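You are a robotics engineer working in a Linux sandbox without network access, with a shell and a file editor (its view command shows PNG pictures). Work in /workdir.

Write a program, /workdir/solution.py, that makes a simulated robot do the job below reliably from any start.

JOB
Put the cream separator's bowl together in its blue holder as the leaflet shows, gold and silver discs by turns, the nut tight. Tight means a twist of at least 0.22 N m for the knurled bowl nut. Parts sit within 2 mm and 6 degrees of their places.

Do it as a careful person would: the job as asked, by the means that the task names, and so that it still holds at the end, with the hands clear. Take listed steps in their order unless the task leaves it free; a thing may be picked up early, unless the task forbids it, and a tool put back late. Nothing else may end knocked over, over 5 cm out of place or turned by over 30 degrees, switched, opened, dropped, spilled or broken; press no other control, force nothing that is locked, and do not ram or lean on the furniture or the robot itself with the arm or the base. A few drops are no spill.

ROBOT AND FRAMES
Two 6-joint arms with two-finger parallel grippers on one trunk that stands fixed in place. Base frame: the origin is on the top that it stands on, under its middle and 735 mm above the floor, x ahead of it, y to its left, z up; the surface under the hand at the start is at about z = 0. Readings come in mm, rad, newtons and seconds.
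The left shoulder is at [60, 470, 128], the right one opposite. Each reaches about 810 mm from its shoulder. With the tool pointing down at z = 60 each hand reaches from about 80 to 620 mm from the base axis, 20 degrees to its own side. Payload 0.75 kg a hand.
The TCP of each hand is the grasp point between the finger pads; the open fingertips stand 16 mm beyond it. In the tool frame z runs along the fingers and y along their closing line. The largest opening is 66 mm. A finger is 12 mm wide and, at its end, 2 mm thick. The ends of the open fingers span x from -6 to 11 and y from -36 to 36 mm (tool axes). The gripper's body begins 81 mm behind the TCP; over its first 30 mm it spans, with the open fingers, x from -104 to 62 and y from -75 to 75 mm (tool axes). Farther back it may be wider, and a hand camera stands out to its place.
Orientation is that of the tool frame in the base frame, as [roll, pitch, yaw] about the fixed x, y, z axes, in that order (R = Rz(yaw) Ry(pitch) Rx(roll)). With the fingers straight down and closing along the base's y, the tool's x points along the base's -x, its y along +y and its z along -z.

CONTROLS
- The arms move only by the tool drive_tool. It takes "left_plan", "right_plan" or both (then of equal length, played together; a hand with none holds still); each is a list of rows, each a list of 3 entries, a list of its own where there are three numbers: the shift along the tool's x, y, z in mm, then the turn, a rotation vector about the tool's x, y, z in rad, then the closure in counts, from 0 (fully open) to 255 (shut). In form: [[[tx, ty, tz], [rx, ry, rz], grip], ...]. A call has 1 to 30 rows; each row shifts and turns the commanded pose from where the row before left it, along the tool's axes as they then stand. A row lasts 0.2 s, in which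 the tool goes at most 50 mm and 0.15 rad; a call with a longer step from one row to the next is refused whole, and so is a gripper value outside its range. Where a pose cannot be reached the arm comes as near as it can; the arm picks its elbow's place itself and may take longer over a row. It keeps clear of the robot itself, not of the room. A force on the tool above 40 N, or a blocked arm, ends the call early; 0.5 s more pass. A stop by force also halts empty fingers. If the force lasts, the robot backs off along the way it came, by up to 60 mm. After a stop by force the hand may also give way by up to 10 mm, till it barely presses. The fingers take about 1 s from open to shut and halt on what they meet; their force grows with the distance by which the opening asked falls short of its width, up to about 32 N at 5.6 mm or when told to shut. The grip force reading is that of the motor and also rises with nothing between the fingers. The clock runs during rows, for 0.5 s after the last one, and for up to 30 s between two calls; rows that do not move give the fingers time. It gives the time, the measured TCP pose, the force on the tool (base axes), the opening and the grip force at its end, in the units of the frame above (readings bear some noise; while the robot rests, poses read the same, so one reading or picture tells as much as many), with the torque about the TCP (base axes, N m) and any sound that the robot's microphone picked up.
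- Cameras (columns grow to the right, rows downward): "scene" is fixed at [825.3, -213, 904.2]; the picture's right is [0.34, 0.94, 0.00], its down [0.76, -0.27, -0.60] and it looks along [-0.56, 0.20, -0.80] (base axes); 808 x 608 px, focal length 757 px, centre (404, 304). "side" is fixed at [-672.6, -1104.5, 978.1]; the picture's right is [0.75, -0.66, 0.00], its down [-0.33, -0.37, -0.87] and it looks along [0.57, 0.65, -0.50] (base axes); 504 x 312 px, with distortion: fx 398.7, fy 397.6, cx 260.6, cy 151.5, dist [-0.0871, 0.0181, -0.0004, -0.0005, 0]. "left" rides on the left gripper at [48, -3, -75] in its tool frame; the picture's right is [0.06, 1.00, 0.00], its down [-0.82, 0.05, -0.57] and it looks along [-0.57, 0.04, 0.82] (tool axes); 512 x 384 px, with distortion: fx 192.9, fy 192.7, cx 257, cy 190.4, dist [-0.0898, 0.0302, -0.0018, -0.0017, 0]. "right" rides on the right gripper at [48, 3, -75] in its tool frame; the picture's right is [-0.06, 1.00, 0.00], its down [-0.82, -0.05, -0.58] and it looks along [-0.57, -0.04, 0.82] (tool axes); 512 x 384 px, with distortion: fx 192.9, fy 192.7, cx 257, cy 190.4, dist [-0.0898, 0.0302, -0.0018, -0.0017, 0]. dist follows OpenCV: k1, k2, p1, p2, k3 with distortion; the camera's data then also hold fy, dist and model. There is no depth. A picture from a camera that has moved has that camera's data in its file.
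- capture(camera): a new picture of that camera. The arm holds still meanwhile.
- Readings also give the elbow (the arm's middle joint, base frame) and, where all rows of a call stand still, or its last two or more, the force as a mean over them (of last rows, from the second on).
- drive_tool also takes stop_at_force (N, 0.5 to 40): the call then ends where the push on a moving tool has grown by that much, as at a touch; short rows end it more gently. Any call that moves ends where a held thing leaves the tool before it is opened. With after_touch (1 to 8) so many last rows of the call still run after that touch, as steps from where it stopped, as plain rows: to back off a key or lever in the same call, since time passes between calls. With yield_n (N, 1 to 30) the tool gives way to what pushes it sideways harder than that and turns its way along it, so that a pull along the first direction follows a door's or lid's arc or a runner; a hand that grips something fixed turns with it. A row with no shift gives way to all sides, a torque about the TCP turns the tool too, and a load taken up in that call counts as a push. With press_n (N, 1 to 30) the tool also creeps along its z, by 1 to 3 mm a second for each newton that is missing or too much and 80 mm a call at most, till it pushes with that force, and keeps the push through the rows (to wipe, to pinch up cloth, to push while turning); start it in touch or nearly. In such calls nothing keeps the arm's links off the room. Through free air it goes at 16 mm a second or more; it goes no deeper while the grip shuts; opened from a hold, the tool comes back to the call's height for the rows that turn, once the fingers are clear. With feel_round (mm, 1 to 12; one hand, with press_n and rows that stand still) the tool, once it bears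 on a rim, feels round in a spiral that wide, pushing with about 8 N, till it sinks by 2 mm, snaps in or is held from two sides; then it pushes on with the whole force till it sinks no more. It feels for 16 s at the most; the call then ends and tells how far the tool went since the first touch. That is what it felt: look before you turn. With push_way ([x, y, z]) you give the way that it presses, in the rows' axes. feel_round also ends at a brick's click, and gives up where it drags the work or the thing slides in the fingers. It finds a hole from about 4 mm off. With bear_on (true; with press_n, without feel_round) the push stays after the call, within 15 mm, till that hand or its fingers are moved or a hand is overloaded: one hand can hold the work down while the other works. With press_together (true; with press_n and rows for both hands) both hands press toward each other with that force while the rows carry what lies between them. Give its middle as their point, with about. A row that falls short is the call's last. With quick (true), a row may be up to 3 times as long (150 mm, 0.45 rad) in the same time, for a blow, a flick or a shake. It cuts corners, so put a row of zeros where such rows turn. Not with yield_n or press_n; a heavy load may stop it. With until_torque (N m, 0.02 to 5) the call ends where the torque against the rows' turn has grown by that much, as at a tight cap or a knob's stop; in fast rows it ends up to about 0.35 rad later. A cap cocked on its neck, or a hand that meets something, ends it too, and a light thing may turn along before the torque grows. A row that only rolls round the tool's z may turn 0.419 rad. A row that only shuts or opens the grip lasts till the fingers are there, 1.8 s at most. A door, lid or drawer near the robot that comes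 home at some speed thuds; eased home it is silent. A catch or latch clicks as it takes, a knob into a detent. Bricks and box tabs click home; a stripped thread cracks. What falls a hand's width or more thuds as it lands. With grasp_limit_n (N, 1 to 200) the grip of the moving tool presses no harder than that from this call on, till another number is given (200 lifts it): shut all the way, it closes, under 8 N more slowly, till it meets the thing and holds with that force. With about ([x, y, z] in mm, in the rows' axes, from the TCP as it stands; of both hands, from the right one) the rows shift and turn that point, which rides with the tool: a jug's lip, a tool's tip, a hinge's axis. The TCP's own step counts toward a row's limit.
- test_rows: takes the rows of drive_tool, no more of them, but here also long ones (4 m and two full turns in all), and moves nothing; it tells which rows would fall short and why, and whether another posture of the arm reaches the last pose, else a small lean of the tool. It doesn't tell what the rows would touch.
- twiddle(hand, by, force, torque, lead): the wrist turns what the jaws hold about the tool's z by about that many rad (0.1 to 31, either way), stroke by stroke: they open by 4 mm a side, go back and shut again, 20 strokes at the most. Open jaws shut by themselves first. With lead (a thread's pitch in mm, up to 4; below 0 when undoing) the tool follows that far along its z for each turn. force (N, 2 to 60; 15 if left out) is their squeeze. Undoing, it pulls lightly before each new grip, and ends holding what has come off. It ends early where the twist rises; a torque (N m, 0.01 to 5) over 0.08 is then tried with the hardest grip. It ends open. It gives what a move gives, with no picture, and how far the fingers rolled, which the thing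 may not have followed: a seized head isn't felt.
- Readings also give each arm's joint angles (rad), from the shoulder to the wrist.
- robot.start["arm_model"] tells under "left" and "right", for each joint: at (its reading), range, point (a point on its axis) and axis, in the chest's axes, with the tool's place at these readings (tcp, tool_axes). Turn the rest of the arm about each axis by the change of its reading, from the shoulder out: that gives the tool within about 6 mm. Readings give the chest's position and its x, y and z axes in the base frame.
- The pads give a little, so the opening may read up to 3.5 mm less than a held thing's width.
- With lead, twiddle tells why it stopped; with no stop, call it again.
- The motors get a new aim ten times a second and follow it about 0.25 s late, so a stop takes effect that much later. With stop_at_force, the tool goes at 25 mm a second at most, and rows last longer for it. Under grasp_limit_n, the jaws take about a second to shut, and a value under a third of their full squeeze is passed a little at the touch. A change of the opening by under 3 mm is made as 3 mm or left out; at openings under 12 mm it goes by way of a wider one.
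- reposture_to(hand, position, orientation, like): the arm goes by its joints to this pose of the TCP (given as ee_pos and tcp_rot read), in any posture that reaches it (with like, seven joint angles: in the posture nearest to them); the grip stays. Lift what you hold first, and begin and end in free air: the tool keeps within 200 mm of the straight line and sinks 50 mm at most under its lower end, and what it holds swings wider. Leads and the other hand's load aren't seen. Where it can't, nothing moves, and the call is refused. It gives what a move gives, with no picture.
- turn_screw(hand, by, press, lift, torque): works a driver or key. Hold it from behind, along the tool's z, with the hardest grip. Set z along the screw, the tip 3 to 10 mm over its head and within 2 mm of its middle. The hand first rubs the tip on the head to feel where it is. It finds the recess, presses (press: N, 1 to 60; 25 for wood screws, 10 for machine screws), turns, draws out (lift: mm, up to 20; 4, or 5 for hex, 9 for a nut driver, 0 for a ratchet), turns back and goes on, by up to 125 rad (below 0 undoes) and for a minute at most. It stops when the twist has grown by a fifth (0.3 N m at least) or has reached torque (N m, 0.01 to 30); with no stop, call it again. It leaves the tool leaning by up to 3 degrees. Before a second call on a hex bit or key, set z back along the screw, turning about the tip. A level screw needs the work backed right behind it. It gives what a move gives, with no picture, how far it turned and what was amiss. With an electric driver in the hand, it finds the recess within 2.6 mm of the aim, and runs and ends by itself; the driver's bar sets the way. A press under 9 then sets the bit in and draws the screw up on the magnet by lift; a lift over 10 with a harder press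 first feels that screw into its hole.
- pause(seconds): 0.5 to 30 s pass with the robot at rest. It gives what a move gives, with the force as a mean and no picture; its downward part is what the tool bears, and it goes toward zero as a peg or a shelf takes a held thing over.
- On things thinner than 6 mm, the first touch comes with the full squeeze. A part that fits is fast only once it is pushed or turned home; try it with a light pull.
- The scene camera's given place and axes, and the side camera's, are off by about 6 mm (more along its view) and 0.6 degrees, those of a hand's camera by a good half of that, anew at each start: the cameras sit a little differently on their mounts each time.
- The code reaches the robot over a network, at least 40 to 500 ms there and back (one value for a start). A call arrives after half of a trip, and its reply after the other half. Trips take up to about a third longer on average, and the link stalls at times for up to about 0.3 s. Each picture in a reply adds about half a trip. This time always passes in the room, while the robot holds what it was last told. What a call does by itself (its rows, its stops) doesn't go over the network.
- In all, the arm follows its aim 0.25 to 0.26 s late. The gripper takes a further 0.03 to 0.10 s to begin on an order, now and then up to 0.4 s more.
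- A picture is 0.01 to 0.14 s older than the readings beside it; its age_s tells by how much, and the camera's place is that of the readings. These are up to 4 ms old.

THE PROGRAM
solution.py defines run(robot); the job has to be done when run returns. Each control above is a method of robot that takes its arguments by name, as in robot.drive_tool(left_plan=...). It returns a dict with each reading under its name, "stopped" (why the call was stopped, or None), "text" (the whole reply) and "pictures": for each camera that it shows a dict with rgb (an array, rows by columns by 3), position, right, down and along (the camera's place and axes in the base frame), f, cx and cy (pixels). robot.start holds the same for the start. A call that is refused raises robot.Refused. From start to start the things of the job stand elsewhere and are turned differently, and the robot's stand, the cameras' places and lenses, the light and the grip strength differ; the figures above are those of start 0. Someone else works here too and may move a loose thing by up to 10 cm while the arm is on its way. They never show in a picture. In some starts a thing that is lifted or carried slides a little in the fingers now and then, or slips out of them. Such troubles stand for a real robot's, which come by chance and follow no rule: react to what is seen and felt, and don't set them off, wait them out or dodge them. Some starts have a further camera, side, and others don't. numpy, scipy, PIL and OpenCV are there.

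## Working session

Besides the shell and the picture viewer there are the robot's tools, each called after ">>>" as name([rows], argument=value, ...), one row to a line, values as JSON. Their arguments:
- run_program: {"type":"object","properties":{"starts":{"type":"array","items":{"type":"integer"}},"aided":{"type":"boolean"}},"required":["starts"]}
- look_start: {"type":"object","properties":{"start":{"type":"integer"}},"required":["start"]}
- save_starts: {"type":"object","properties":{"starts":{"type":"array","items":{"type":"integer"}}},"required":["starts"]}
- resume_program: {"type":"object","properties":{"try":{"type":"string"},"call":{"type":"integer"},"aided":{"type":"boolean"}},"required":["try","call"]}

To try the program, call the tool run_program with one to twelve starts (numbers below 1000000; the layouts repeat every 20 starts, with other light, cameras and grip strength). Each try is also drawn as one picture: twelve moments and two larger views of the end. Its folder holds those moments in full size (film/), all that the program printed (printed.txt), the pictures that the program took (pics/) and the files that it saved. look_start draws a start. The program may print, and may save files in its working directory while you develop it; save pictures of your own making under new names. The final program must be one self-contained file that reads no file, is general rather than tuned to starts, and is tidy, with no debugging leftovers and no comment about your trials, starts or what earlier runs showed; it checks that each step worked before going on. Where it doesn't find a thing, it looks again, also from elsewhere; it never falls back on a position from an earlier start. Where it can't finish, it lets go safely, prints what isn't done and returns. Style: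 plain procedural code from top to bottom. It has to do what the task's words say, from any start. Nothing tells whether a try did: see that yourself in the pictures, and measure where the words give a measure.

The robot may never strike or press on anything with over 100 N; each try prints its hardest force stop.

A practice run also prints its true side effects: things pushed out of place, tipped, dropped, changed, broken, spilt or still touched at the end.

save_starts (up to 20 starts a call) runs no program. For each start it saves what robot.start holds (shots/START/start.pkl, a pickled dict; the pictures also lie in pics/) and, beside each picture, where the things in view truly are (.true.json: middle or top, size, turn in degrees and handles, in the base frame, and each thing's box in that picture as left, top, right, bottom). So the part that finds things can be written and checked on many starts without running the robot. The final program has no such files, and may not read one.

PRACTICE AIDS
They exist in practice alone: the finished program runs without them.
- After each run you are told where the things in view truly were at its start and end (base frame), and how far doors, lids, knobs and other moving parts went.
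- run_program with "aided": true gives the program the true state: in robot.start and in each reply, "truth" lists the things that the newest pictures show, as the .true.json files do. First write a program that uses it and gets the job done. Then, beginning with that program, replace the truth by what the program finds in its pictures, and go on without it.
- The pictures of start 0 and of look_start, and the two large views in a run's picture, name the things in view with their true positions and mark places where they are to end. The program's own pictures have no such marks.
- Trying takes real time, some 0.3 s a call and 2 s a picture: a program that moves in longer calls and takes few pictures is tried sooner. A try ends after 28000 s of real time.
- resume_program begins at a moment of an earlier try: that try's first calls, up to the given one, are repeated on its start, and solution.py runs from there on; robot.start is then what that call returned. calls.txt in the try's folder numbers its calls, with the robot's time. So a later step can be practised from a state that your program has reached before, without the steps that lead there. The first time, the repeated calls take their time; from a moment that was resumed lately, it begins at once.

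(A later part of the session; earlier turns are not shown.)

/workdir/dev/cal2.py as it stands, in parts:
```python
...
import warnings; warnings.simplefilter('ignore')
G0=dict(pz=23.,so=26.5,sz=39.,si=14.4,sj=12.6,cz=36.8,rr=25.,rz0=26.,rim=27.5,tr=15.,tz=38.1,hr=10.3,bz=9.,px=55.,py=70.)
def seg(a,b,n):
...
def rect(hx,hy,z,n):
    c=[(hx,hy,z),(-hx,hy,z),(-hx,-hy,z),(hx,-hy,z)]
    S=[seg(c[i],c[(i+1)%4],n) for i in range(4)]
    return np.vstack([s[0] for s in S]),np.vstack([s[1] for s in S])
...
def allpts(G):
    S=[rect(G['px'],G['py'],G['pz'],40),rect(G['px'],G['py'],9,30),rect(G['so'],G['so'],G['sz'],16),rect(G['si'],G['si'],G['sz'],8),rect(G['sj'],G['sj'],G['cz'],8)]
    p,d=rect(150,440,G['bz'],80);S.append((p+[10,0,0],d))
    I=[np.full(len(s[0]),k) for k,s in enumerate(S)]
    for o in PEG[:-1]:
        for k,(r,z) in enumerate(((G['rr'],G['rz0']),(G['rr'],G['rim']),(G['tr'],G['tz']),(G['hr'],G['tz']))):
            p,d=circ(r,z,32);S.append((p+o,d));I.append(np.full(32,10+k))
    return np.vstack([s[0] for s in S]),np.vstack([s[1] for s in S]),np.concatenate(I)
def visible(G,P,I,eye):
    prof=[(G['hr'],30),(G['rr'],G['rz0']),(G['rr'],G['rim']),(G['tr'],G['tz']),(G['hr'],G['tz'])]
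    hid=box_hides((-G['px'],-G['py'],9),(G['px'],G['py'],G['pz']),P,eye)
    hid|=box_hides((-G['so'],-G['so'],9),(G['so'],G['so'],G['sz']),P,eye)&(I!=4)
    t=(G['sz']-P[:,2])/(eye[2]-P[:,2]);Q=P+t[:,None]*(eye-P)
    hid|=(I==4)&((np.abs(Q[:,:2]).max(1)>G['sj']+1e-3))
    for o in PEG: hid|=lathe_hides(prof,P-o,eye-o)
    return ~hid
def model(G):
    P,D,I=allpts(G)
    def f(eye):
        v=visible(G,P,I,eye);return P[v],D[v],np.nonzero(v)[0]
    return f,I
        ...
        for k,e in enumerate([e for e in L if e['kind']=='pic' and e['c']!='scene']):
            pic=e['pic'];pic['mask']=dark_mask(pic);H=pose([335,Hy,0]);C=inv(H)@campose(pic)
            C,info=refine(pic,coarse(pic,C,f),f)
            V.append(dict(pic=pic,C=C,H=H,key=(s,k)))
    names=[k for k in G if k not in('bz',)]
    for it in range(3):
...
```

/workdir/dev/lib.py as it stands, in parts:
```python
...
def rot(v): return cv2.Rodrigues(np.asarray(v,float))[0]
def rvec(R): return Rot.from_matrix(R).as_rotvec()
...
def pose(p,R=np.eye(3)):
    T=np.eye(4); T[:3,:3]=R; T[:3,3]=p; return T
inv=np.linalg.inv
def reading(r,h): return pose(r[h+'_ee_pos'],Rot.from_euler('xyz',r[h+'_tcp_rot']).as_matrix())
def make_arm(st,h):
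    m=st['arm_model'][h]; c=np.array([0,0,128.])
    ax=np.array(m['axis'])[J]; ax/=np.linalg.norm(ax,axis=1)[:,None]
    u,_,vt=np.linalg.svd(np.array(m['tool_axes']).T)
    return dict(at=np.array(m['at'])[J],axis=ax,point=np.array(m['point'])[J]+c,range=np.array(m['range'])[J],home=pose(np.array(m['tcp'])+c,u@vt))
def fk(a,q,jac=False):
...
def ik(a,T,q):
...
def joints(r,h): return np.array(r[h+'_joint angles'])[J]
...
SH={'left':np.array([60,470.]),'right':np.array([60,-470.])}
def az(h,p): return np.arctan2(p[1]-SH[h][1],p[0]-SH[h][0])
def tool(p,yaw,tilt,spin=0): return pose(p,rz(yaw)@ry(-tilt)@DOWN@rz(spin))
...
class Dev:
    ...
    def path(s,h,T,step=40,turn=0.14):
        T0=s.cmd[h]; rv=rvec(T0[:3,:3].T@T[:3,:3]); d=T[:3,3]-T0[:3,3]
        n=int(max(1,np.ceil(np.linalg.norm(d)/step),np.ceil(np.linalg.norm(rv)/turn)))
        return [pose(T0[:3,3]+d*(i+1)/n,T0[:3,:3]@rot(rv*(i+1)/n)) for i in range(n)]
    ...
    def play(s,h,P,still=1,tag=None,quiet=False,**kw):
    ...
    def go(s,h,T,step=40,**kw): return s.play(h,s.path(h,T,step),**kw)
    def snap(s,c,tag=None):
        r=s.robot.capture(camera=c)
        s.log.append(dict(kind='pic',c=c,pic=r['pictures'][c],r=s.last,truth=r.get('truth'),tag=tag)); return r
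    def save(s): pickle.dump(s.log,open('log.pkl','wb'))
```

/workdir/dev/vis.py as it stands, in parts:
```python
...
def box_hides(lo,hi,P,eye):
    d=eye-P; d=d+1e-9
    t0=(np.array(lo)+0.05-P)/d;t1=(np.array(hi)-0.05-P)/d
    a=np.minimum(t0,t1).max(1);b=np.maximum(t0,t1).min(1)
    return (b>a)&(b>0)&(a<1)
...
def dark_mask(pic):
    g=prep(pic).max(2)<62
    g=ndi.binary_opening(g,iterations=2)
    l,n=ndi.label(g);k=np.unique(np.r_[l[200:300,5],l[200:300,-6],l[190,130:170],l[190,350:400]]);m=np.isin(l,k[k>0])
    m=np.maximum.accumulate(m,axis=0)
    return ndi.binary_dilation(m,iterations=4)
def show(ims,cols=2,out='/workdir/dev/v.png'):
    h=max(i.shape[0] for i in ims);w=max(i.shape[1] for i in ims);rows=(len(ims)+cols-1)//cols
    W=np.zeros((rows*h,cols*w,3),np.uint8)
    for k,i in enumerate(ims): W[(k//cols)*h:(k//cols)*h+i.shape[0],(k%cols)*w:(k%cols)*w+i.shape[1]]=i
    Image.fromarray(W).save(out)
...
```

View /workdir/dev/v.png

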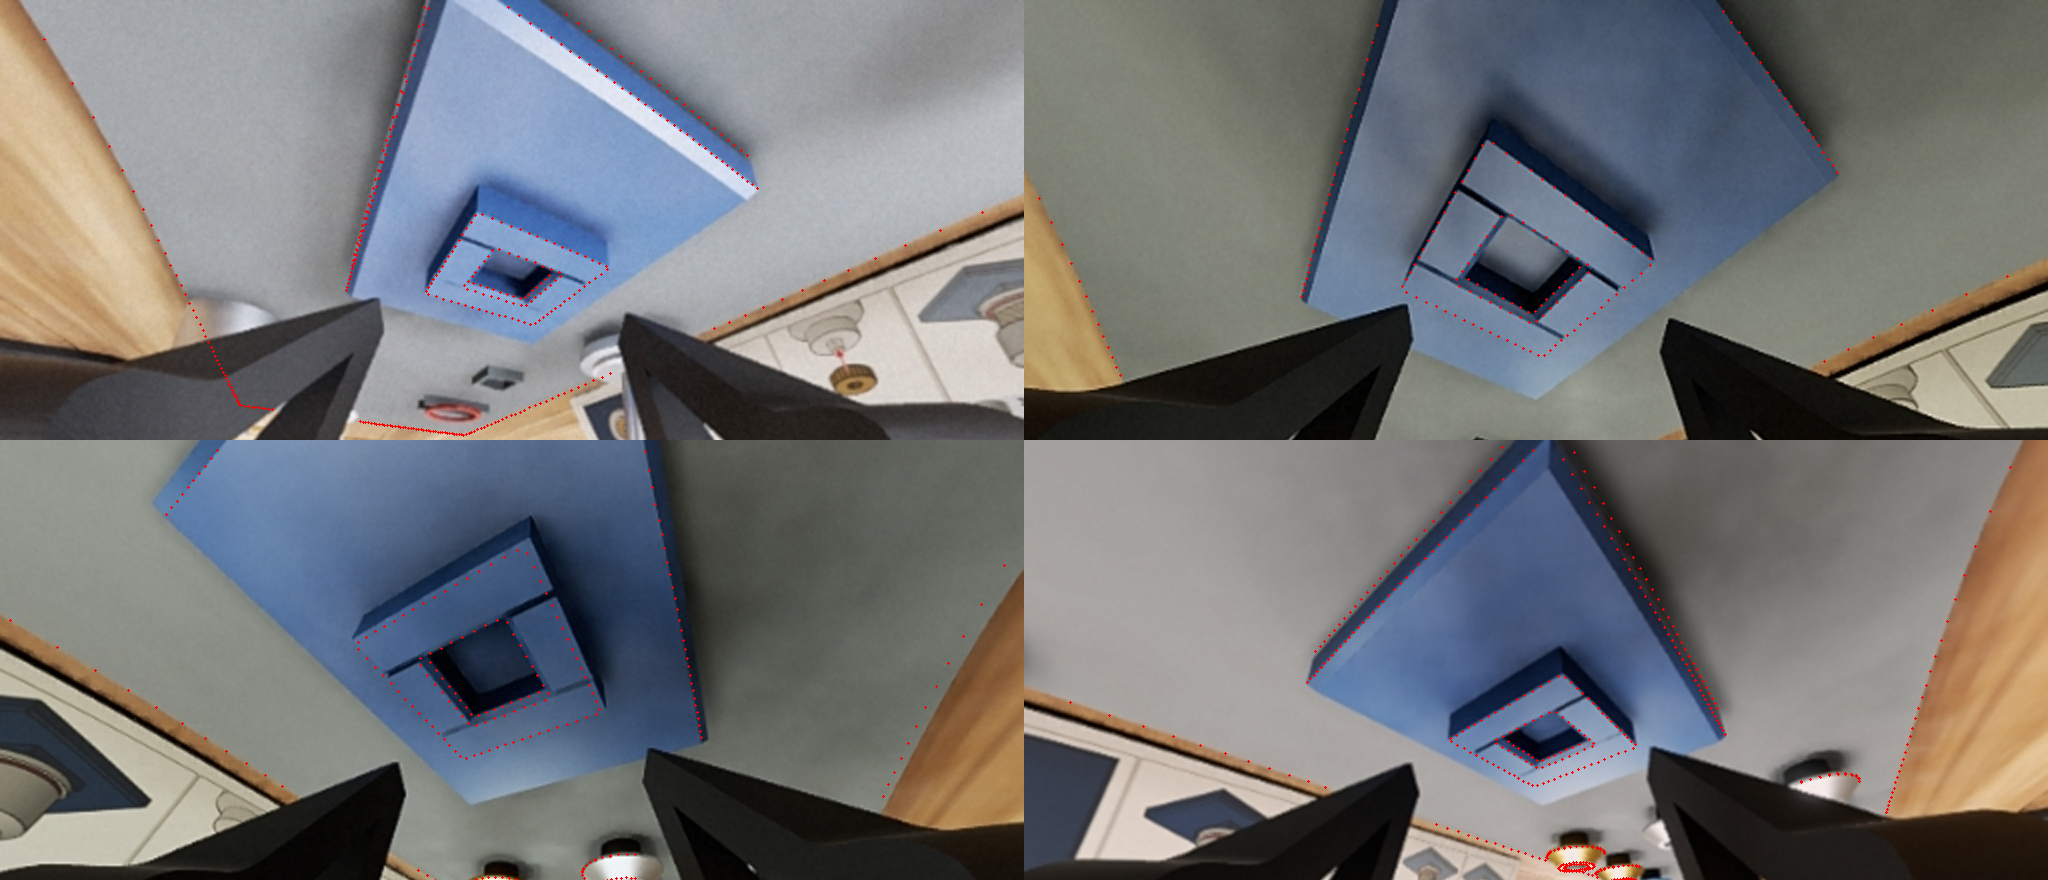

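```bash
cd /workdir; python3 - <<'EOF'
s=open('dev/cal2.py').read()
s=s.replace("G0=dict(pz=23.,","G0=dict(pz=25.,pc=3.,pq=22.,")
s=s.replace("S=[rect(G['px'],G['py'],G['pz'],40),rect(G['px'],G['py'],9,30),","S=[rect(G['px']-G['pc'],G['py']-G['pc'],G['pz'],40),rect(G['px'],G['py'],G['pq'],30),")
s=s.replace("hid=box_hides((-G['px'],-G['py'],9),(G['px'],G['py'],G['pz']),P,eye)","hid=box_hides((-G['px'],-G['py'],9),(G['px'],G['py'],G['pq']),P,eye)|box_hides((-G['px']+G['pc'],-G['py']+G['pc'],9),(G['px']-G['pc'],G['py']-G['pc'],G['pz']),P,eye)")
s=s.replace("def model(G):\n","def model(G):\n    G=dict(G)\n").replace("rz0=26.,","rz0=27.4,").replace("if k not in('bz',)","if k not in('bz','rz0')")
s=s.replace("for k,(r,z) in enumerate(((G['rr'],G['rz0']),(G['rr'],G['rim'])","for k,(r,z) in enumerate(((G['rr'],G['rim'])")
s=s.replace("pic['mask']=dark_mask(pic)","pic['mask']=open_mask(e['c'])")
open('dev/cal2.py','w').write(s)
EOF
cat >> dev/vis.py <<'EOF'
def open_mask(h):
    m=np.zeros((384,512),np.uint8)
    for poly in ([(0,182),(60,178),(200,138),(208,180),(140,384),(0,384)],[(512,182),(452,178),(312,138),(304,180),(372,384),(512,384)]):
        cv2.fillPoly(m,[np.array(poly)],1)
    return m>0
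EOF
python3 dev/cal2.py | head -3
cat > dev/kin1.py <<'EOF'
import sys; sys.path.insert(0,'/workdir/dev')
from lib import *
from scipy.optimize import least_squares
O=pickle.load(open('/workdir/dev/cal2.pkl','rb'))
def torques(a,q):
    T,Jm,ax,pt=fk(a,q,True)
    ms=[(0.5*(pt[1]+pt[2]),0.8,2),(0.5*(pt[2]+pt[4]),0.9,4),(pt[4]+0.35*(T[:3,3]-pt[4]),0.9,6)]
    t=np.zeros(6)
    for p,m,n in ms:
        for k in range(n): t[k]+=ax[k]@np.cross(p-pt[k],[0,0,-9.81*m])/1000
    return t
for s in (0,3,8,18):
  for h in ('left','right'):
    V=[o for k,o in O.items() if k[0]==s and o['h']==h and o['info']['q']>.75]
    a=V[0]['arm']
    mount=pose(np.mean([(inv(reading(o['r'],h))@o['C0'])[:3,3] for o in V],0),Rot.from_matrix([(inv(reading(o['r'],h))@o['C0'])[:3,:3] for o in V]).mean().as_matrix())
    for o in V: o['qq']=ik(a,o['C0']@inv(mount),o['q']);o['t']=torques(a,o['qq']);o['L']=np.linalg.cholesky(np.linalg.inv(np.linalg.inv(o['info']['A'])*4+0.01*np.eye(6))).T
    for mode in (0,1):
        sig=np.r_[[.03]*6,[3]*3,[.006]*3,[.01*mode+1e-9]*6,[2*mode+1e-9]*3,[.003*mode+1e-9]*3]
        def err(x):
            x=x*sig;E=[]
            for o in V:
                C=pose(x[18:21],rot(x[21:24]))@fk(a,o['qq']+x[:6]+x[12:18]*o['t'])@mount@pose(x[6:9],rot(x[9:12]))
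                D=inv(o['C'])@C;E.append(np.r_[D[:3,3],200*rvec(D[:3,:3])])
            return np.array(E)
        f=lambda x:np.r_[np.concatenate([o['L']@e for o,e in zip(V,err(x))]),x]
        r=least_squares(f,np.zeros(24),loss='soft_l1',f_scale=2)
        x=r.x*sig;E=err(r.x)
        print(s,h,len(V),mode,'cost %.0f'%r.cost,'off',np.degrees(x[:6]).round(1),'cam',x[6:9].round(1),np.degrees(x[9:12]).round(1),'k',np.degrees(x[12:18]).round(2) if mode else '', x[18:21].round(1) if mode else '',np.degrees(x[21:]).round(1) if mode else '','med',np.median(np.abs(E),0).round(2))
EOF
python3 dev/kin1.py
```

```text
{'pz': 26.85, 'pc': 2.98, 'pq': 23.07, 'so': 26.5, 'sz': 39.24, 'si': 14.37, 'sj': 12.62, 'cz': 36.87, 'rr': 25.01, 'rz0': 27.4, 'rim': 27.6, 'tr': 15.07, 'tz': 38.16, 'hr': 10.31, 'bz': 9.0, 'px': 54.96, 'py': 70.03} 0.7926208962773017
{'pz': 27.33, 'pc': 2.99, 'pq': 23.45, 'so': 26.53, 'sz': 39.35, 'si': 14.38, 'sj': 12.54, 'cz': 37.08, 'rr': 25.01, 'rz0': 27.4, 'rim': 27.62, 'tr': 15.09, 'tz': 38.17, 'hr': 10.31, 'bz': 9.0, 'px': 54.98, 'py': 70.02} 0.8688781481590478
{'pz': 27.45, 'pc': 2.99, 'pq': 23.57, 'so': 26.54, 'sz': 39.37, 'si': 14.39, 'sj': 12.49, 'cz': 37.19, 'rr': 25.01, 'rz0': 27.4, 'rim': 27.61, 'tr': 15.09, 'tz': 38.16, 'hr': 10.31, 'bz': 9.0, 'px': 55.01, 'py': 70.03} 0.8731940541680853
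0 left 22 0 cost 255 off [ 1.1 -0.7  1.  -2.1 -2.1  1. ] cam [-3.3  3.5 -2. ] [0.5 0.2 0.1] k    med [0.38 0.56 0.92 0.14 0.2  0.36]
0 left 22 1 cost 43 off [ 0.9 -0.5  0.6 -2.6 -1.5  0.8] cam [-1.5  2.  -2. ] [ 0.2 -0.  -0. ] k [ 0.    0.02 -0.14  0.06  0.22 -0.  ] [-4.3 -3.1 -0.5] [0.  0.3 0.2] med [0.07 0.11 0.14 0.13 0.08 0.1 ]
0 right 12 0 cost 29 off [-0.4 -0.2  0.1  0.5  0.8 -3.4] cam [-0.4  1.6 -2.1] [0.1 0.3 0.1] k    med [0.61 0.33 0.09 0.23 0.4  0.09]
0 right 12 1 cost 11 off [-0.2 -0.4  0.5  0.6  0.8 -3.1] cam [ 1.   1.5 -2.9] [ 0.   0.  -0.1] k [ 0.    0.   -0.03 -0.01 -0.24  0.  ] [ 3.5 -0.6  0.3] [0.1 0.2 0.2] med [0.09 0.09 0.11 0.08 0.06 0.07]
3 left 25 0 cost 115 off [-0.2 -0.6  0.6  2.  -1.6 -3.2] cam [ 3.2 -0.4 -6.3] [-0.3  0.1  0.1] k    med [0.37 0.3  0.3  0.1  0.42 0.15]
3 left 25 1 cost 24 off [-0.3 -0.2 -0.2  1.9 -1.7 -3.5] cam [ 3.4  1.1 -6.3] [-0.   0.1  0.1] k [-0.    0.01  0.05 -0.01 -0.17 -0.  ] [-4.   0.4 -0.4] [-0.1  0.1  0.2] med [0.14 0.11 0.12 0.09 0.12 0.12]
3 right 10 0 cost 20 off [ 1.  -0.5  1.  -1.5 -2.8 -0.1] cam [1.1 2.5 3.4] [-0.1 -0.1 -0.1] k    med [0.42 0.19 0.24 0.27 0.32 0.19]
3 right 10 1 cost 10 off [ 0.9 -0.1  0.9 -1.7 -2.6 -0.2] cam [-0.4  2.6  3.2] [-0.2  0.2  0.1] k [-0.   -0.01 -0.07 -0.01 -0.22 -0.  ] [-2.7  0.8 -0.4] [-0.1 -0.2 -0.1] med [0.24 0.15 0.15 0.15 0.12 0.14]
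8 left 25 0 cost 168 off [-1.   0.4 -0.1  1.3  0.7 -0.3] cam [ 0.8 -0.8 -0.7] [0.1 0.1 0.1] k    med [0.2  0.25 0.55 0.09 0.08 0.23]
8 left 25 1 cost 27 off [-0.8 -0.   0.5  1.5  0.7  0. ] cam [-0.1 -1.7  0.1] [0.  0.3 0.2] k [ 0.    0.01 -0.02 -0.03 -0.06  0.  ] [4.1 0.8 1.1] [-0.1 -0.1 -0.2] med [0.16 0.13 0.1  0.08 0.17 0.06]
8 right 13 0 cost 35 off [ 2.2 -0.3  0.3 -3.7 -2.5 -1.2] cam [-0.6 -2.9 -3.9] [-0.1 -0.2 -0.2] k    med [0.51 0.13 0.08 0.14 0.2  0.22]
8 right 13 1 cost 19 off [ 1.9 -0.4 -0.1 -3.9 -2.6 -1.5] cam [-1.5 -2.3 -3.8] [ 0.  -0.1 -0.1] k [-0.    0.03  0.08 -0.05 -0.1  -0.  ] [-4.5  1.8 -0. ] [ 0.   0.  -0.2] med [0.18 0.06 0.07 0.09 0.09 0.08]
18 left 25 0 cost 135 off [ 1.  -0.1  0.3 -2.1 -1.2 -0. ] cam [-0.1  2.   0.5] [-0.3  0.1  0.1] k    med [0.18 0.39 0.5  0.09 0.21 0.21]
18 left 25 1 cost 23 off [ 0.9 -0.  -0.4 -2.5 -1.1 -0.2] cam [1.2 2.1 0.6] [-0.3 -0.1 -0. ] k [ 0.    0.    0.09  0.02 -0.16 -0.  ] [-3.6 -1.3 -0.2] [0.1 0.1 0.2] med [0.15 0.16 0.11 0.1  0.07 0.21]
18 right 12 0 cost 15 off [-0.8 -0.  -0.2  1.6  0.9 -2.4] cam [ 0.4 -1.5 -9.1] [0.  0.5 0.2] k    med [0.2  0.22 0.08 0.1  0.09 0.22]
18 right 12 1 cost 11 off [-0.6 -0.1 -0.2  1.7  0.8 -2.3] cam [ 1.4 -1.  -9.2] [0.1 0.4 0.1] k [ 0.    0.01  0.03  0.   -0.   -0.  ] [ 1.4 -1.8 -0. ] [0.  0.  0.1] med [0.08 0.21 0.13 0.12 0.08 0.15]
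```

```bash
cd /workdir; cat > solution.py <<'EOF'
import sys; sys.path.insert(0,'/workdir/dev')
from lib import *
def run(robot):
    sys.stdout=open('out.txt','w')
    d=Dev(robot)
    def truth(r):
        tr={}
        for t in r['truth']: tr.setdefault(t['name'],np.array(t['centre']))
        return tr
    tr=truth(robot.start)
    H=tr['separator bowl holder']
    park={'left':tool([330,380,250],-0.3,0),'right':tool([330,-380,250],0.3,0)}
    for h in SH: d.go(h,park[h])
    up=np.array([0,0,1.])
    for h in ('left','right'):
        a=az(h,H); u=np.array([np.cos(a),np.sin(a),0]); base=np.array([H[0],H[1],0])
        for back,z,tilt,spin in [(60,200,0.15,0),(60,150,0.15,0),(0,150,0.35,0),(60,170,0.15,0.7),(60,170,0.15,-0.7),(90,170,0.0,0)]:
            if d.go(h,tool(base-back*u+z*up,a,tilt,spin),tag='holder'): d.snap(h,'cal')
        d.go(h,tool([260,-150 if h=='right' else 200,200],a,0))
        d.go(h,tool([260,-150 if h=='right' else 200,200],0,0.0))
        for g in (0,60,120,180,230,255,0):
            d.grip[h]=g; d.play(h,[d.cmd[h]],still=6,tag=g); d.snap(h,'finger')
        if h=='left':
            for x,y,z,tilt,spin in [(340,255,160,0,0),(430,340,100,0,0),(430,340,80,0.5,0),(250,170,70,0.0,0),(330,215,75,0.9,0),(250,255,160,0,0)]:
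                p=[x,H[1]+y,z]
                if d.go(h,tool(p,az(h,p),tilt,spin),tag='discs'): d.snap(h,'discs')
            d.go(h,park[h])
    h='right'
    for name,top in (('bowl spindle',118),('sealing ring',24),('milk distributor',69),('bowl hood',84),('knurled bowl nut',26)):
        p=tr[name]*[1,1,0]; a=az(h,p); u=np.array([np.cos(a),np.sin(a),0])
        d.go(h,tool(p+200*up,a,0.1)); r=d.snap(h,name); p=truth(r).get(name,p)*[1,1,0]
        for back,z,tilt,spin in [(0,top+45,0.1,0),(0,top+45,0.1,0.8),(0,top+45,0.1,-0.8),(10,top+30,0.5,0)]:
            if d.go(h,tool(p-back*u+z*up,a,tilt,spin),tag=name): d.snap(h,name)
        if name in('bowl spindle',):
            for back,z,tilt in [(60,140,0.5),(60,60,0.5),(60,45,0.8)]:
                if d.go(h,tool(p-back*u+z*up,a,tilt,0),tag=name): d.snap(h,name)
            d.go(h,tool(p-60*u+200*up,a,0.3))
        else: d.go(h,tool(p+200*up,a,0.1))
    d.save()
EOF
```

```text
(no output)
```

>>> run_program(starts=[9,17], aided=true)

```text
start 9: the program ran to its end; ended at 179 s after 132 calls; force stops 0; side effects: none; picture: runs/004_start9/film.png
truly, at the start (base frame, mm): bowl spindle middle [441.0, -112.0, 64.0], turned -79.0 degrees; sealing ring middle [415.0, -360.0, 22.0], turned -90.0 degrees; milk distributor middle [319.0, -394.0, 39.0], turned 75.0 degrees; pipped disc middle [340.0, 170.0, 32.0], turned -90.0 degrees; plain disc middle [250.0, 85.0, 32.0], turned -90.0 degrees; pipped disc middle [250.0, 255.0, 32.0], turned -90.0 degrees; plain disc middle [340.0, 85.0, 32.0], turned -90.0 degrees; pipped disc middle [430.0, 170.0, 32.0], turned -90.0 degrees; plain disc middle [340.0, 255.0, 32.0], turned -90.0 degrees; pipped disc middle [430.0, 85.0, 32.0],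 turned -90.0 degrees; plain disc middle [250.0, 170.0, 32.0], turned -90.0 degrees; necked top disc middle [430.0, 255.0, 39.0], turned -90.0 degrees; bowl hood middle [207.0, -210.0, 46.0], turned 31.0 degrees; knurled bowl nut middle [220.0, -295.0, 18.0], turned 74.0 degrees; separator bowl holder middle [335.0, -85.0, 24.0], turned -90.0 degrees; separator parts board middle [345.0, -85.0, 20.0], turned -90.0 degrees
truly, at the end (base frame, mm): bowl spindle middle [441.0, -112.0, 64.0], turned -79.0 degrees; sealing ring middle [415.0, -360.0, 22.0], turned -90.0 degrees; milk distributor middle [319.0, -394.0, 39.0], turned 75.0 degrees; pipped disc middle [340.0, 170.0, 32.0], turned -90.0 degrees; plain disc middle [250.0, 85.0, 32.0], turned -90.0 degrees; pipped disc middle [250.0, 255.0, 32.0], turned -90.0 degrees; plain disc middle [340.0, 85.0, 32.0], turned -90.0 degrees; pipped disc middle [430.0, 170.0, 32.0], turned -90.0 degrees; plain disc middle [340.0, 255.0, 32.0], turned -90.0 degrees; pipped disc middle [430.0, 85.0, 32.0], turned -90.0 degrees; plain disc middle [250.0, 170.0, 32.0], turned -90.0 degrees; necked top disc middle [430.0, 255.0, 39.0], turned -90.0 degrees; bowl hood middle [207.0, -210.0, 46.0], turned 31.0 degrees; knurled bowl nut middle [220.0, -295.0, 18.0], turned 74.0 degrees; separator bowl holder middle [335.0, -85.0, 24.0], turned -90.0 degrees; separator parts board middle [345.0, -85.0, 20.0], turned -90.0 degrees

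start 17: the program ran to its end; ended at 180 s after 128 calls; force stops 0; side effects: none; picture: runs/004_start17/film.png
truly, at the start (base frame, mm): bowl spindle middle [376.0, -216.0, 64.0], turned 87.0 degrees; sealing ring middle [415.0, -310.0, 22.0], turned -90.0 degrees; milk distributor middle [325.0, -440.0, 39.0], turned 75.0 degrees; pipped disc middle [340.0, 220.0, 32.0], turned -90.0 degrees; plain disc middle [250.0, 135.0, 32.0], turned -90.0 degrees; pipped disc middle [250.0, 305.0, 32.0], turned -90.0 degrees; plain disc middle [340.0, 135.0, 32.0], turned -90.0 degrees; pipped disc middle [430.0, 220.0, 32.0], turned -90.0 degrees; plain disc middle [340.0, 305.0, 32.0], turned -90.0 degrees; pipped disc middle [430.0, 135.0, 32.0], turned -90.0 degrees; plain disc middle [250.0, 220.0, 32.0], turned -90.0 degrees; necked top disc middle [430.0, 305.0, 39.0], turned -90.0 degrees; bowl hood middle [252.0, -174.0, 46.0], turned 162.0 degrees; knurled bowl nut middle [272.0, -310.0, 18.0], turned 163.0 degrees; separator bowl holder middle [335.0, -35.0, 24.0], turned -90.0 degrees; separator parts board middle [345.0, -35.0, 20.0], turned -90.0 degrees
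truly, at the end (base frame, mm): bowl spindle middle [376.0, -216.0, 64.0], turned 87.0 degrees; sealing ring middle [415.0, -310.0, 22.0], turned -90.0 degrees; milk distributor middle [325.0, -440.0, 39.0], turned 75.0 degrees; pipped disc middle [340.0, 220.0, 32.0], turned -90.0 degrees; plain disc middle [250.0, 135.0, 32.0], turned -90.0 degrees; pipped disc middle [250.0, 305.0, 32.0], turned -90.0 degrees; plain disc middle [340.0, 135.0, 32.0], turned -90.0 degrees; pipped disc middle [430.0, 220.0, 32.0], turned -90.0 degrees; plain disc middle [340.0, 305.0, 32.0], turned -90.0 degrees; pipped disc middle [430.0, 135.0, 32.0], turned -90.0 degrees; plain disc middle [250.0, 220.0, 32.0], turned -90.0 degrees; necked top disc middle [430.0, 305.0, 39.0], turned -90.0 degrees; bowl hood middle [252.0, -174.0, 46.0], turned 162.0 degrees; knurled bowl nut middle [272.0, -310.0, 18.0], turned 163.0 degrees; separator bowl holder middle [335.0, -35.0, 24.0], turned -90.0 degrees; separator parts board middle [345.0, -35.0, 20.0], turned -90.0 degrees
```

```bash
cd /workdir; grep -c unreach runs/004_start*/out.txt; python3 - <<'EOF'
import sys; sys.path.insert(0,'dev')
from vis import *
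L=pickle.load(open('runs/004_start17/log.pkl','rb'))
P=[e for e in L if e['kind']=='pic']
print([(i,e['tag'][:8]) for i,e in enumerate(P)])
S=[e for e in P if e['tag']=='bowl spindle']
up=lambda e:cv2.resize(e['pic']['rgb'][0:300,156:356],None,fx=2.5,fy=2.5,interpolation=cv2.INTER_CUBIC)
show([up(e) for e in S],cols=4)
print([(e['r']['right_width']) for e in P if e['tag']=='finger' and e['c']=='right'])
EOF
```

```text
runs/004_start17/out.txt:2
runs/004_start9/out.txt:0
[(0, 'cal'), (1, 'cal'), (2, 'cal'), (3, 'cal'), (4, 'cal'), (5, 'cal'), (6, 'finger'), (7, 'finger'), (8, 'finger'), (9, 'finger'), (10, 'finger'), (11, 'finger'), (12, 'finger'), (13, 'discs'), (14, 'discs'), (15, 'discs'), (16, 'discs'), (17, 'discs'), (18, 'cal'), (19, 'cal'), (20, 'cal'), (21, 'cal'), (22, 'cal'), (23, 'cal'), (24, 'finger'), (25, 'finger'), (26, 'finger'), (27, 'finger'), (28, 'finger'), (29, 'finger'), (30, 'finger'), (31, 'bowl spi'), (32, 'bowl spi'), (33, 'bowl spi'), (34, 'bowl spi'), (35, 'bowl spi'), (36, 'bowl spi'), (37, 'bowl spi'), (38, 'sealing '), (39, 'sealing '), (40, 'sealing '), (41, 'sealing '), (42, 'sealing '), (43, 'milk dis'), (44, 'milk dis'), (45, 'milk dis'), (46, 'milk dis'), (47, 'milk dis'), (48, 'bowl hoo'), (49, 'bowl hoo'), (50, 'bowl hoo'), (51, 'bowl hoo'), (52, 'bowl hoo'), (53, 'knurled '), (54, 'knurled '), (55, 'knurled '), (56, 'knurled '), (57, 'knurled ')]
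[66.1, 50.0, 35.0, 18.9, 5.9, 0.0, 65.5]
```

View /workdir/dev/v.png

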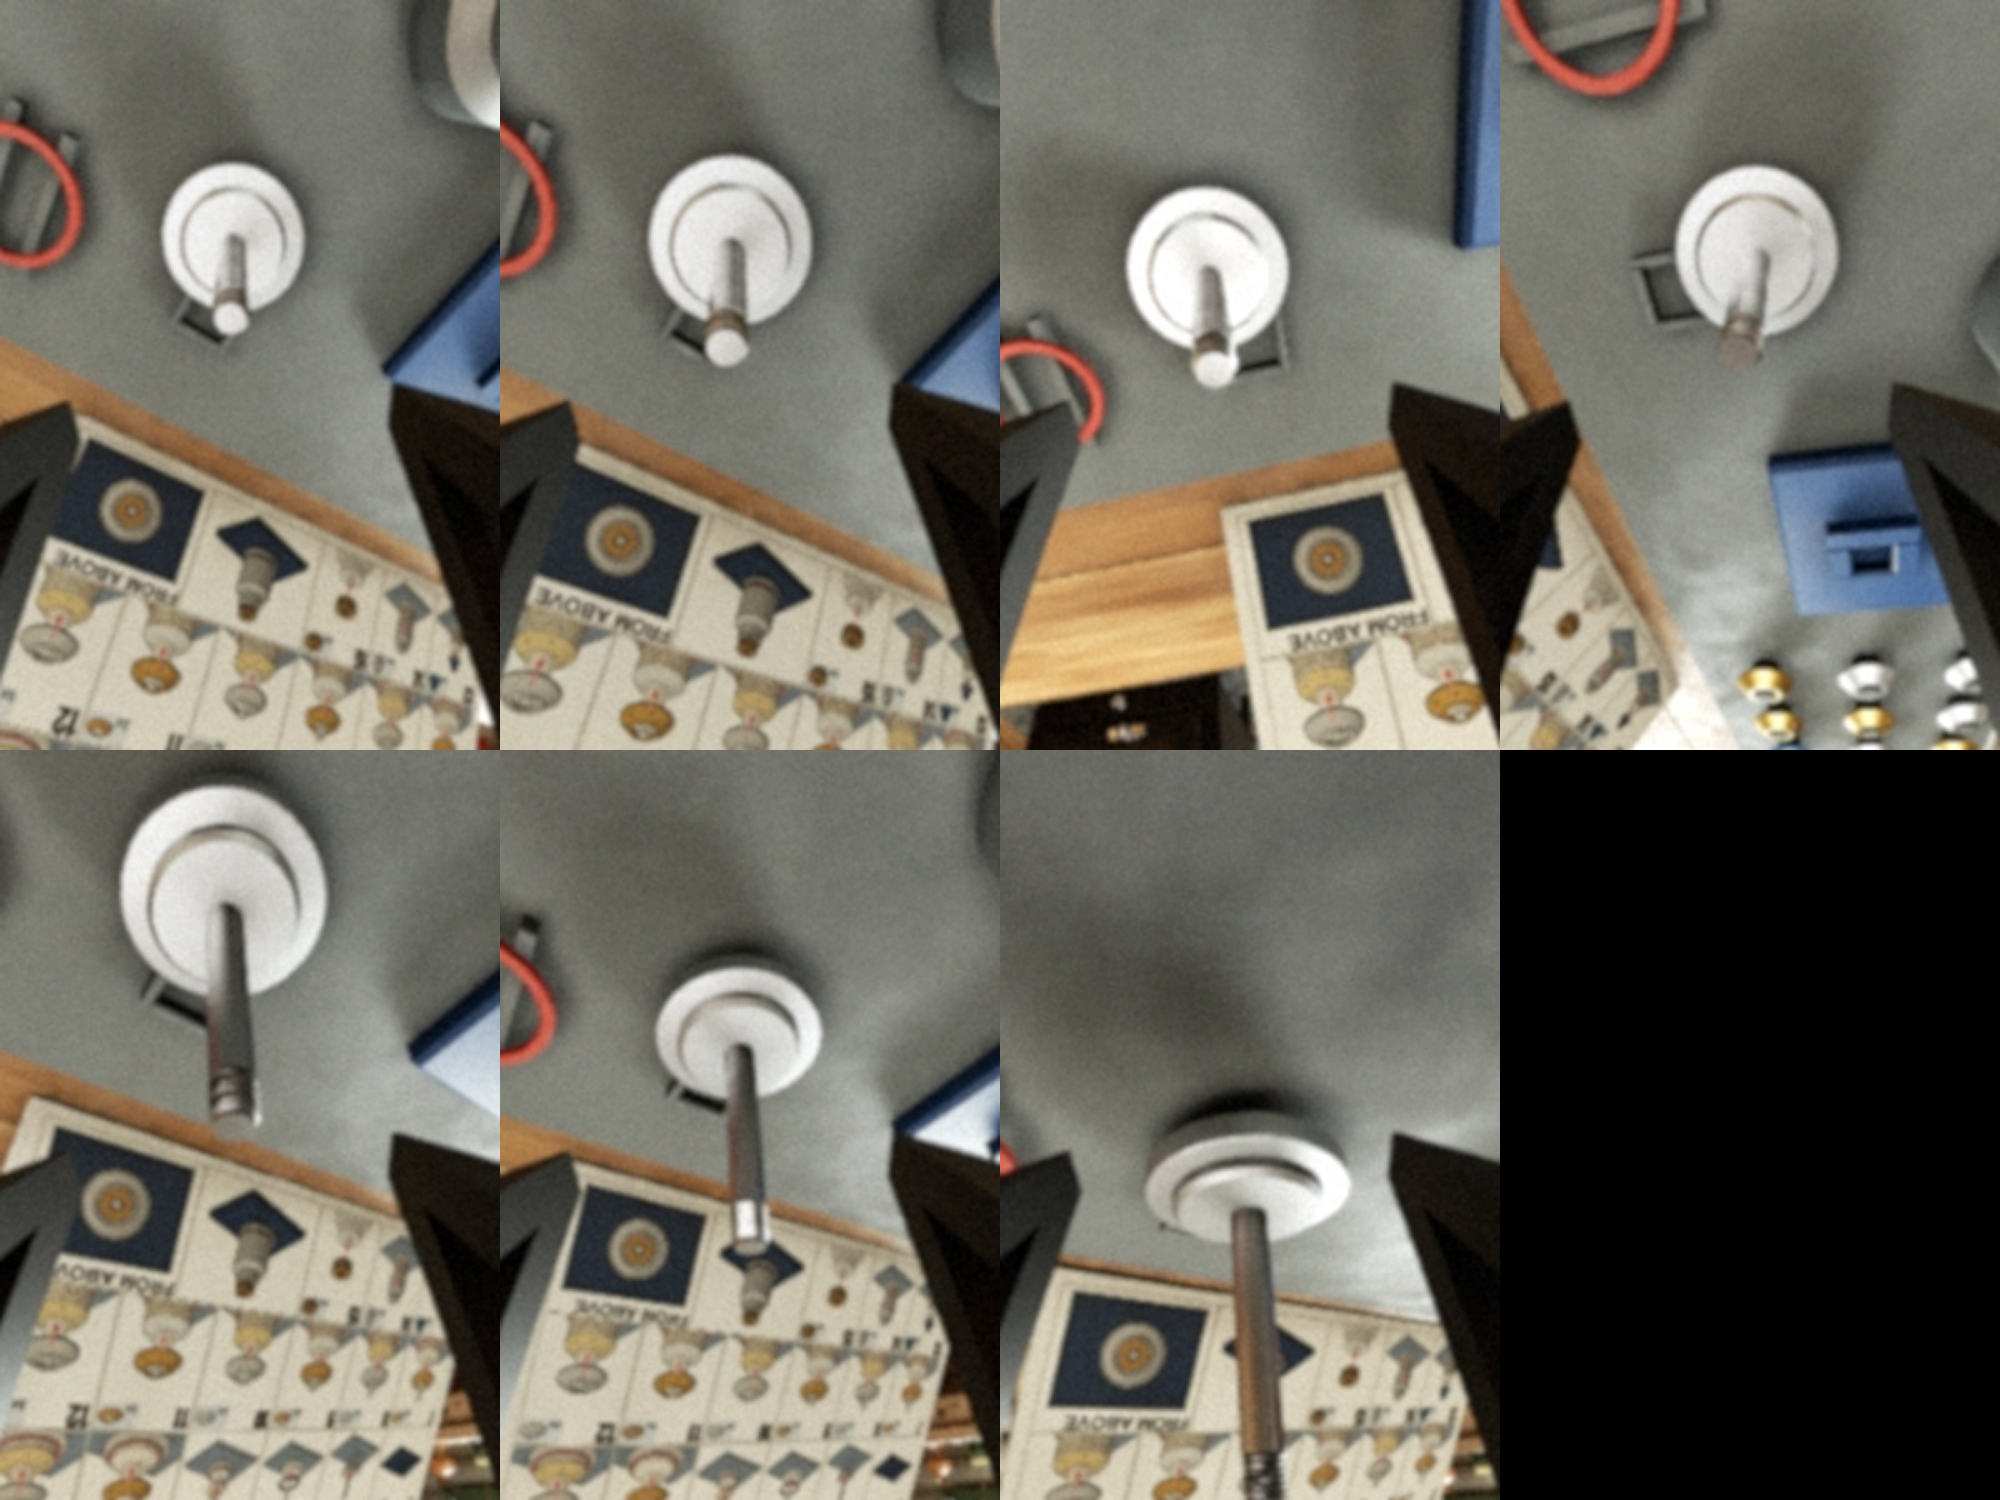

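```bash
cd /workdir; cat > solution.py <<'EOF'
import sys; sys.path.insert(0,'/workdir/dev')
from lib import *
def run(robot):
    sys.stdout=open('out.txt','w')
    d=Dev(robot)
    h='right'
    d.go('left',tool([330,380,250],-0.3,0))
    for T in (tool([300,-60,190],1.0,0.3),tool([300,-330,190],0.4,0.0)):
        d.go(h,T); q0=d.q[h].copy(); s=0
        for k in [4]*12+[-4]*24+[2]*10+[15]*3+[-30,-30,30,30,-50,0,0]:
            s+=k
            d.play(h,[fk(d.arm[h],q0+s*1e-3*np.array([1,1,-1,1,1,1]))],still=0,tag=s)
    d.save()
EOF
```

```text
(no output)
```

>>> run_program(starts=[3])

```text
start 3: the program ran to its end; ended at 134 s after 115 calls; force stops 0; side effects: none; picture: runs/005_start3/film.png
truly, at the start (base frame, mm): bowl spindle middle [459.0, -94.0, 64.0], turned -40.0 degrees; sealing ring middle [415.0, -310.0, 22.0], turned -90.0 degrees; milk distributor middle [307.0, -433.0, 39.0], turned 68.0 degrees; pipped disc middle [340.0, 220.0, 32.0], turned -90.0 degrees; plain disc middle [250.0, 135.0, 32.0], turned -90.0 degrees; pipped disc middle [250.0, 305.0, 32.0], turned -90.0 degrees; plain disc middle [340.0, 135.0, 32.0], turned -90.0 degrees; pipped disc middle [430.0, 220.0, 32.0], turned -90.0 degrees; plain disc middle [340.0, 305.0, 32.0], turned -90.0 degrees; pipped disc middle [430.0, 135.0, 32.0], turned -90.0 degrees; plain disc middle [250.0, 220.0, 32.0], turned -90.0 degrees; necked top disc middle [430.0, 305.0, 39.0], turned -90.0 degrees; bowl hood middle [222.0, -207.0, 46.0], turned -67.0 degrees; knurled bowl nut middle [292.0, -302.0, 18.0], turned 45.0 degrees; separator bowl holder middle [335.0, -35.0, 24.0], turned -90.0 degrees; separator parts board middle [345.0, -35.0, 20.0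], turned -90.0 degrees
truly, at the end (base frame, mm): bowl spindle middle [459.0, -94.0, 64.0], turned -40.0 degrees; sealing ring middle [415.0, -310.0, 22.0], turned -90.0 degrees; milk distributor middle [307.0, -433.0, 39.0], turned 68.0 degrees; pipped disc middle [340.0, 220.0, 32.0], turned -90.0 degrees; plain disc middle [250.0, 135.0, 32.0], turned -90.0 degrees; pipped disc middle [250.0, 305.0, 32.0], turned -90.0 degrees; plain disc middle [340.0, 135.0, 32.0], turned -90.0 degrees; pipped disc middle [430.0, 220.0, 32.0], turned -90.0 degrees; plain disc middle [340.0, 305.0, 32.0], turned -90.0 degrees; pipped disc middle [430.0, 135.0, 32.0], turned -90.0 degrees; plain disc middle [250.0, 220.0, 32.0], turned -90.0 degrees; necked top disc middle [430.0, 305.0, 39.0], turned -90.0 degrees; bowl hood middle [222.0, -207.0, 46.0], turned -67.0 degrees; knurled bowl nut middle [292.0, -302.0, 18.0], turned 45.0 degrees; separator bowl holder middle [335.0, -35.0, 24.0], turned -90.0 degrees; separator parts board middle [345.0, -35.0, 20.0], turned -90.0 degrees
```

```bash
cd /workdir; python3 -c "import matplotlib" ; python3 - <<'EOF'
import sys; sys.path.insert(0,'dev')
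from lib import *
L=pickle.load(open('runs/005_start3/log.pkl','rb'))
a=make_arm(L[0]['r'],'right')
M=[e for e in L if e['kind']=='move' and e['h']=='right']
np.set_printoptions(precision=0)
A=[];
for e in M:
    q=ik(a,reading(e['r'],'right'),joints(e['r'],'right'))
    if e['tag'] is None: q0=e['qc']
    A.append((e['tag'],1000*(e['qc']-q)*[1,1,-1,1,1,1],e['r']['time_s']))
for x,y in zip(A[:57],A[57:]): print(x[0],' '.join('%3.0f'%v for v in x[1]),' |',' '.join('%3.0f'%v for v in y[1]))
print(A[1][2],A[2][2])
EOF
```

```text
None   4 -14  -3   3  -1  -7  |  -5   3   2  -6   5  -7
4  -1  -8   5   7   7  -3  |  -1   9   8  -9   9  -2
8   3  -4  10   6   5   1  |   3  12  11  -6   4   2
12   2   0  10   6   1  -0  |   2  17  15  -2   8   4
16   3   4  10   6   2   1  |   3  13  15  -2   4   7
20   1   8  13  12   5  -1  |   4  13  14  -4   3   9
24   3   7  13  10   5   0  |   5  15  15  -5   3  10
28   4   5   9   9   1   2  |   5  13  17  -6   7  11
32   4   6   9   9  -1   3  |   6  16  19  -4  10  12
36   3   9  11  10   2   3  |   8  13  15  -5   5   6
40   2   6   7  12  -1   3  |   4  17  19  -3   9   4
44   3   5   4   2  -5   4  |   6  19  21  -5  10   9
48   3   8   7   6   4   4  |   4  12  15  -3   2   8
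44  -1   3   2   1   2   1  |  -2   8  10  -7  -2   2
40  -4  -0  -1   3   1  -2  |  -5   4   5 -10  -0  -2
36  -7  -4  -5   1  -3  -8  |  -3  -0   1 -14  -4  -0
32  -8  -9  -9   4  -8 -11  |  -1   1   1 -13   0   2
28  -7 -13  -6   5  -0  -8  |  -1  -3  -3 -12  -4   1
24  -9 -17  -9   2  -3 -10  |  -0  -5  -3 -11  -5   0
20  -9 -19  -9   5  -5 -13  |  -2  -1  -0 -11   0  -3
16 -11 -18  -7   8  -3 -14  |  -5  -4  -2 -10   1  -5
12  -8 -20  -8   4  -6 -12  |  -3  -2   0  -8  -0  -6
8 -10 -18  -7   6  -4 -16  |  -1   2   4 -13   4   4
4  -8 -20 -10   2  -7 -12  |  -0  -1   2 -17   2   5
0 -10 -17  -8   3  -3  -8  |   2  -4  -2 -15   3   6
-4  -5 -21 -10  -2  -5  -1  |  -0  -4  -2 -15   0   3
-8  -7 -16  -3  -1  -0  -5  |  -3  -4  -3 -13  -3  -1
-12  -8 -10   6   1   8  -6  |  -5  -4  -3 -12  -4  -5
-16  -7 -13   3   1   4  -5  |  -4   0   0 -13   1  -4
-20  -6 -12   1   2  -0  -4  |  -2   2   3 -14   3  -5
-24 -10 -14  -1  -0  -3  -7  |  -5  -2   0 -14   3  -1
-28 -11 -10   4   2   3 -11  |  -2  -2  -1 -14   2   3
-32 -10 -14   0  -1   0 -11  |  -3  -2   0 -15   2  -1
-36 -11 -14  -3   1  -4 -11  |  -4  -2   2 -15   2  -3
-40 -12  -9   5   3   3 -14  |  -4  -2   2 -15   4  -5
-44 -13 -12   1   2  -1 -17  |  -1  -3   1 -15   3  -4
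-48 -10  -7   6   0   4 -14  |   1   0   3 -16   3   7
-46  -8  -5   8   2   6 -12  |   3   4   6 -10   6   7
-44  -7  -3  10   5  -3 -11  |   1   7   9  -8   9   5
-42  -4  -0  12   7   1  -9  |   4   9  11 -10   3   9
-40  -2   1  13   7   2  -4  |   7  10  12  -8   7  10
-38  -2   4   5   5  -6  -5  |   4  12  14 -11   9   7
-36  -1   6   6   7  -5  -5  |   7  13  15 -12  10  11
-34  -1   8   8   9  -2  -4  |   9  14  17 -10  11  13
-32  -3   9   9  11  -1  -6  |   9   9  14  -9   7  15
-30  -1  11  12   6  10  -3  |  10  10  15  -7   8  16
-28   2   9  12   2   2  -0  |   6  12  17  -5  10  13
-13  -2  12  21   8  12  -3  |   2  14  17  -5   7   2
2  -4  10  17  14   8  -3  |   5  16  15  -3   4   8
17  -2  12  18   8   6   2  |   8  12  11  -6  -2  15
-13  -8 -13  -4  -3  -5  -7  |   2  -7  -7 -13  -2   3
-43  -7 -11  -0   1  -2 -13  |  -4  -3   0 -11   2  -7
-13  -2  10  20   8  10  -3  |   1  16  11  -5  -0   4
17  -8   8  13  12  -1  -7  |   9  19  17 -10   5   9
-33 -10 -13   1   5  -1 -17  |   4   7  -3 -17  -9   5
-33 -10 -12   3   6   0 -15  |   4   9   0 -14  -6   5
-33 -10 -12   4   6   1 -16  |   4   9   1 -14  -6   5
6.2 7.3Traceback (most recent call last):
  File "<string>", line 1, in <module>
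    import matplotlib
ModuleNotFoundError: No module named 'matplotlib'
```

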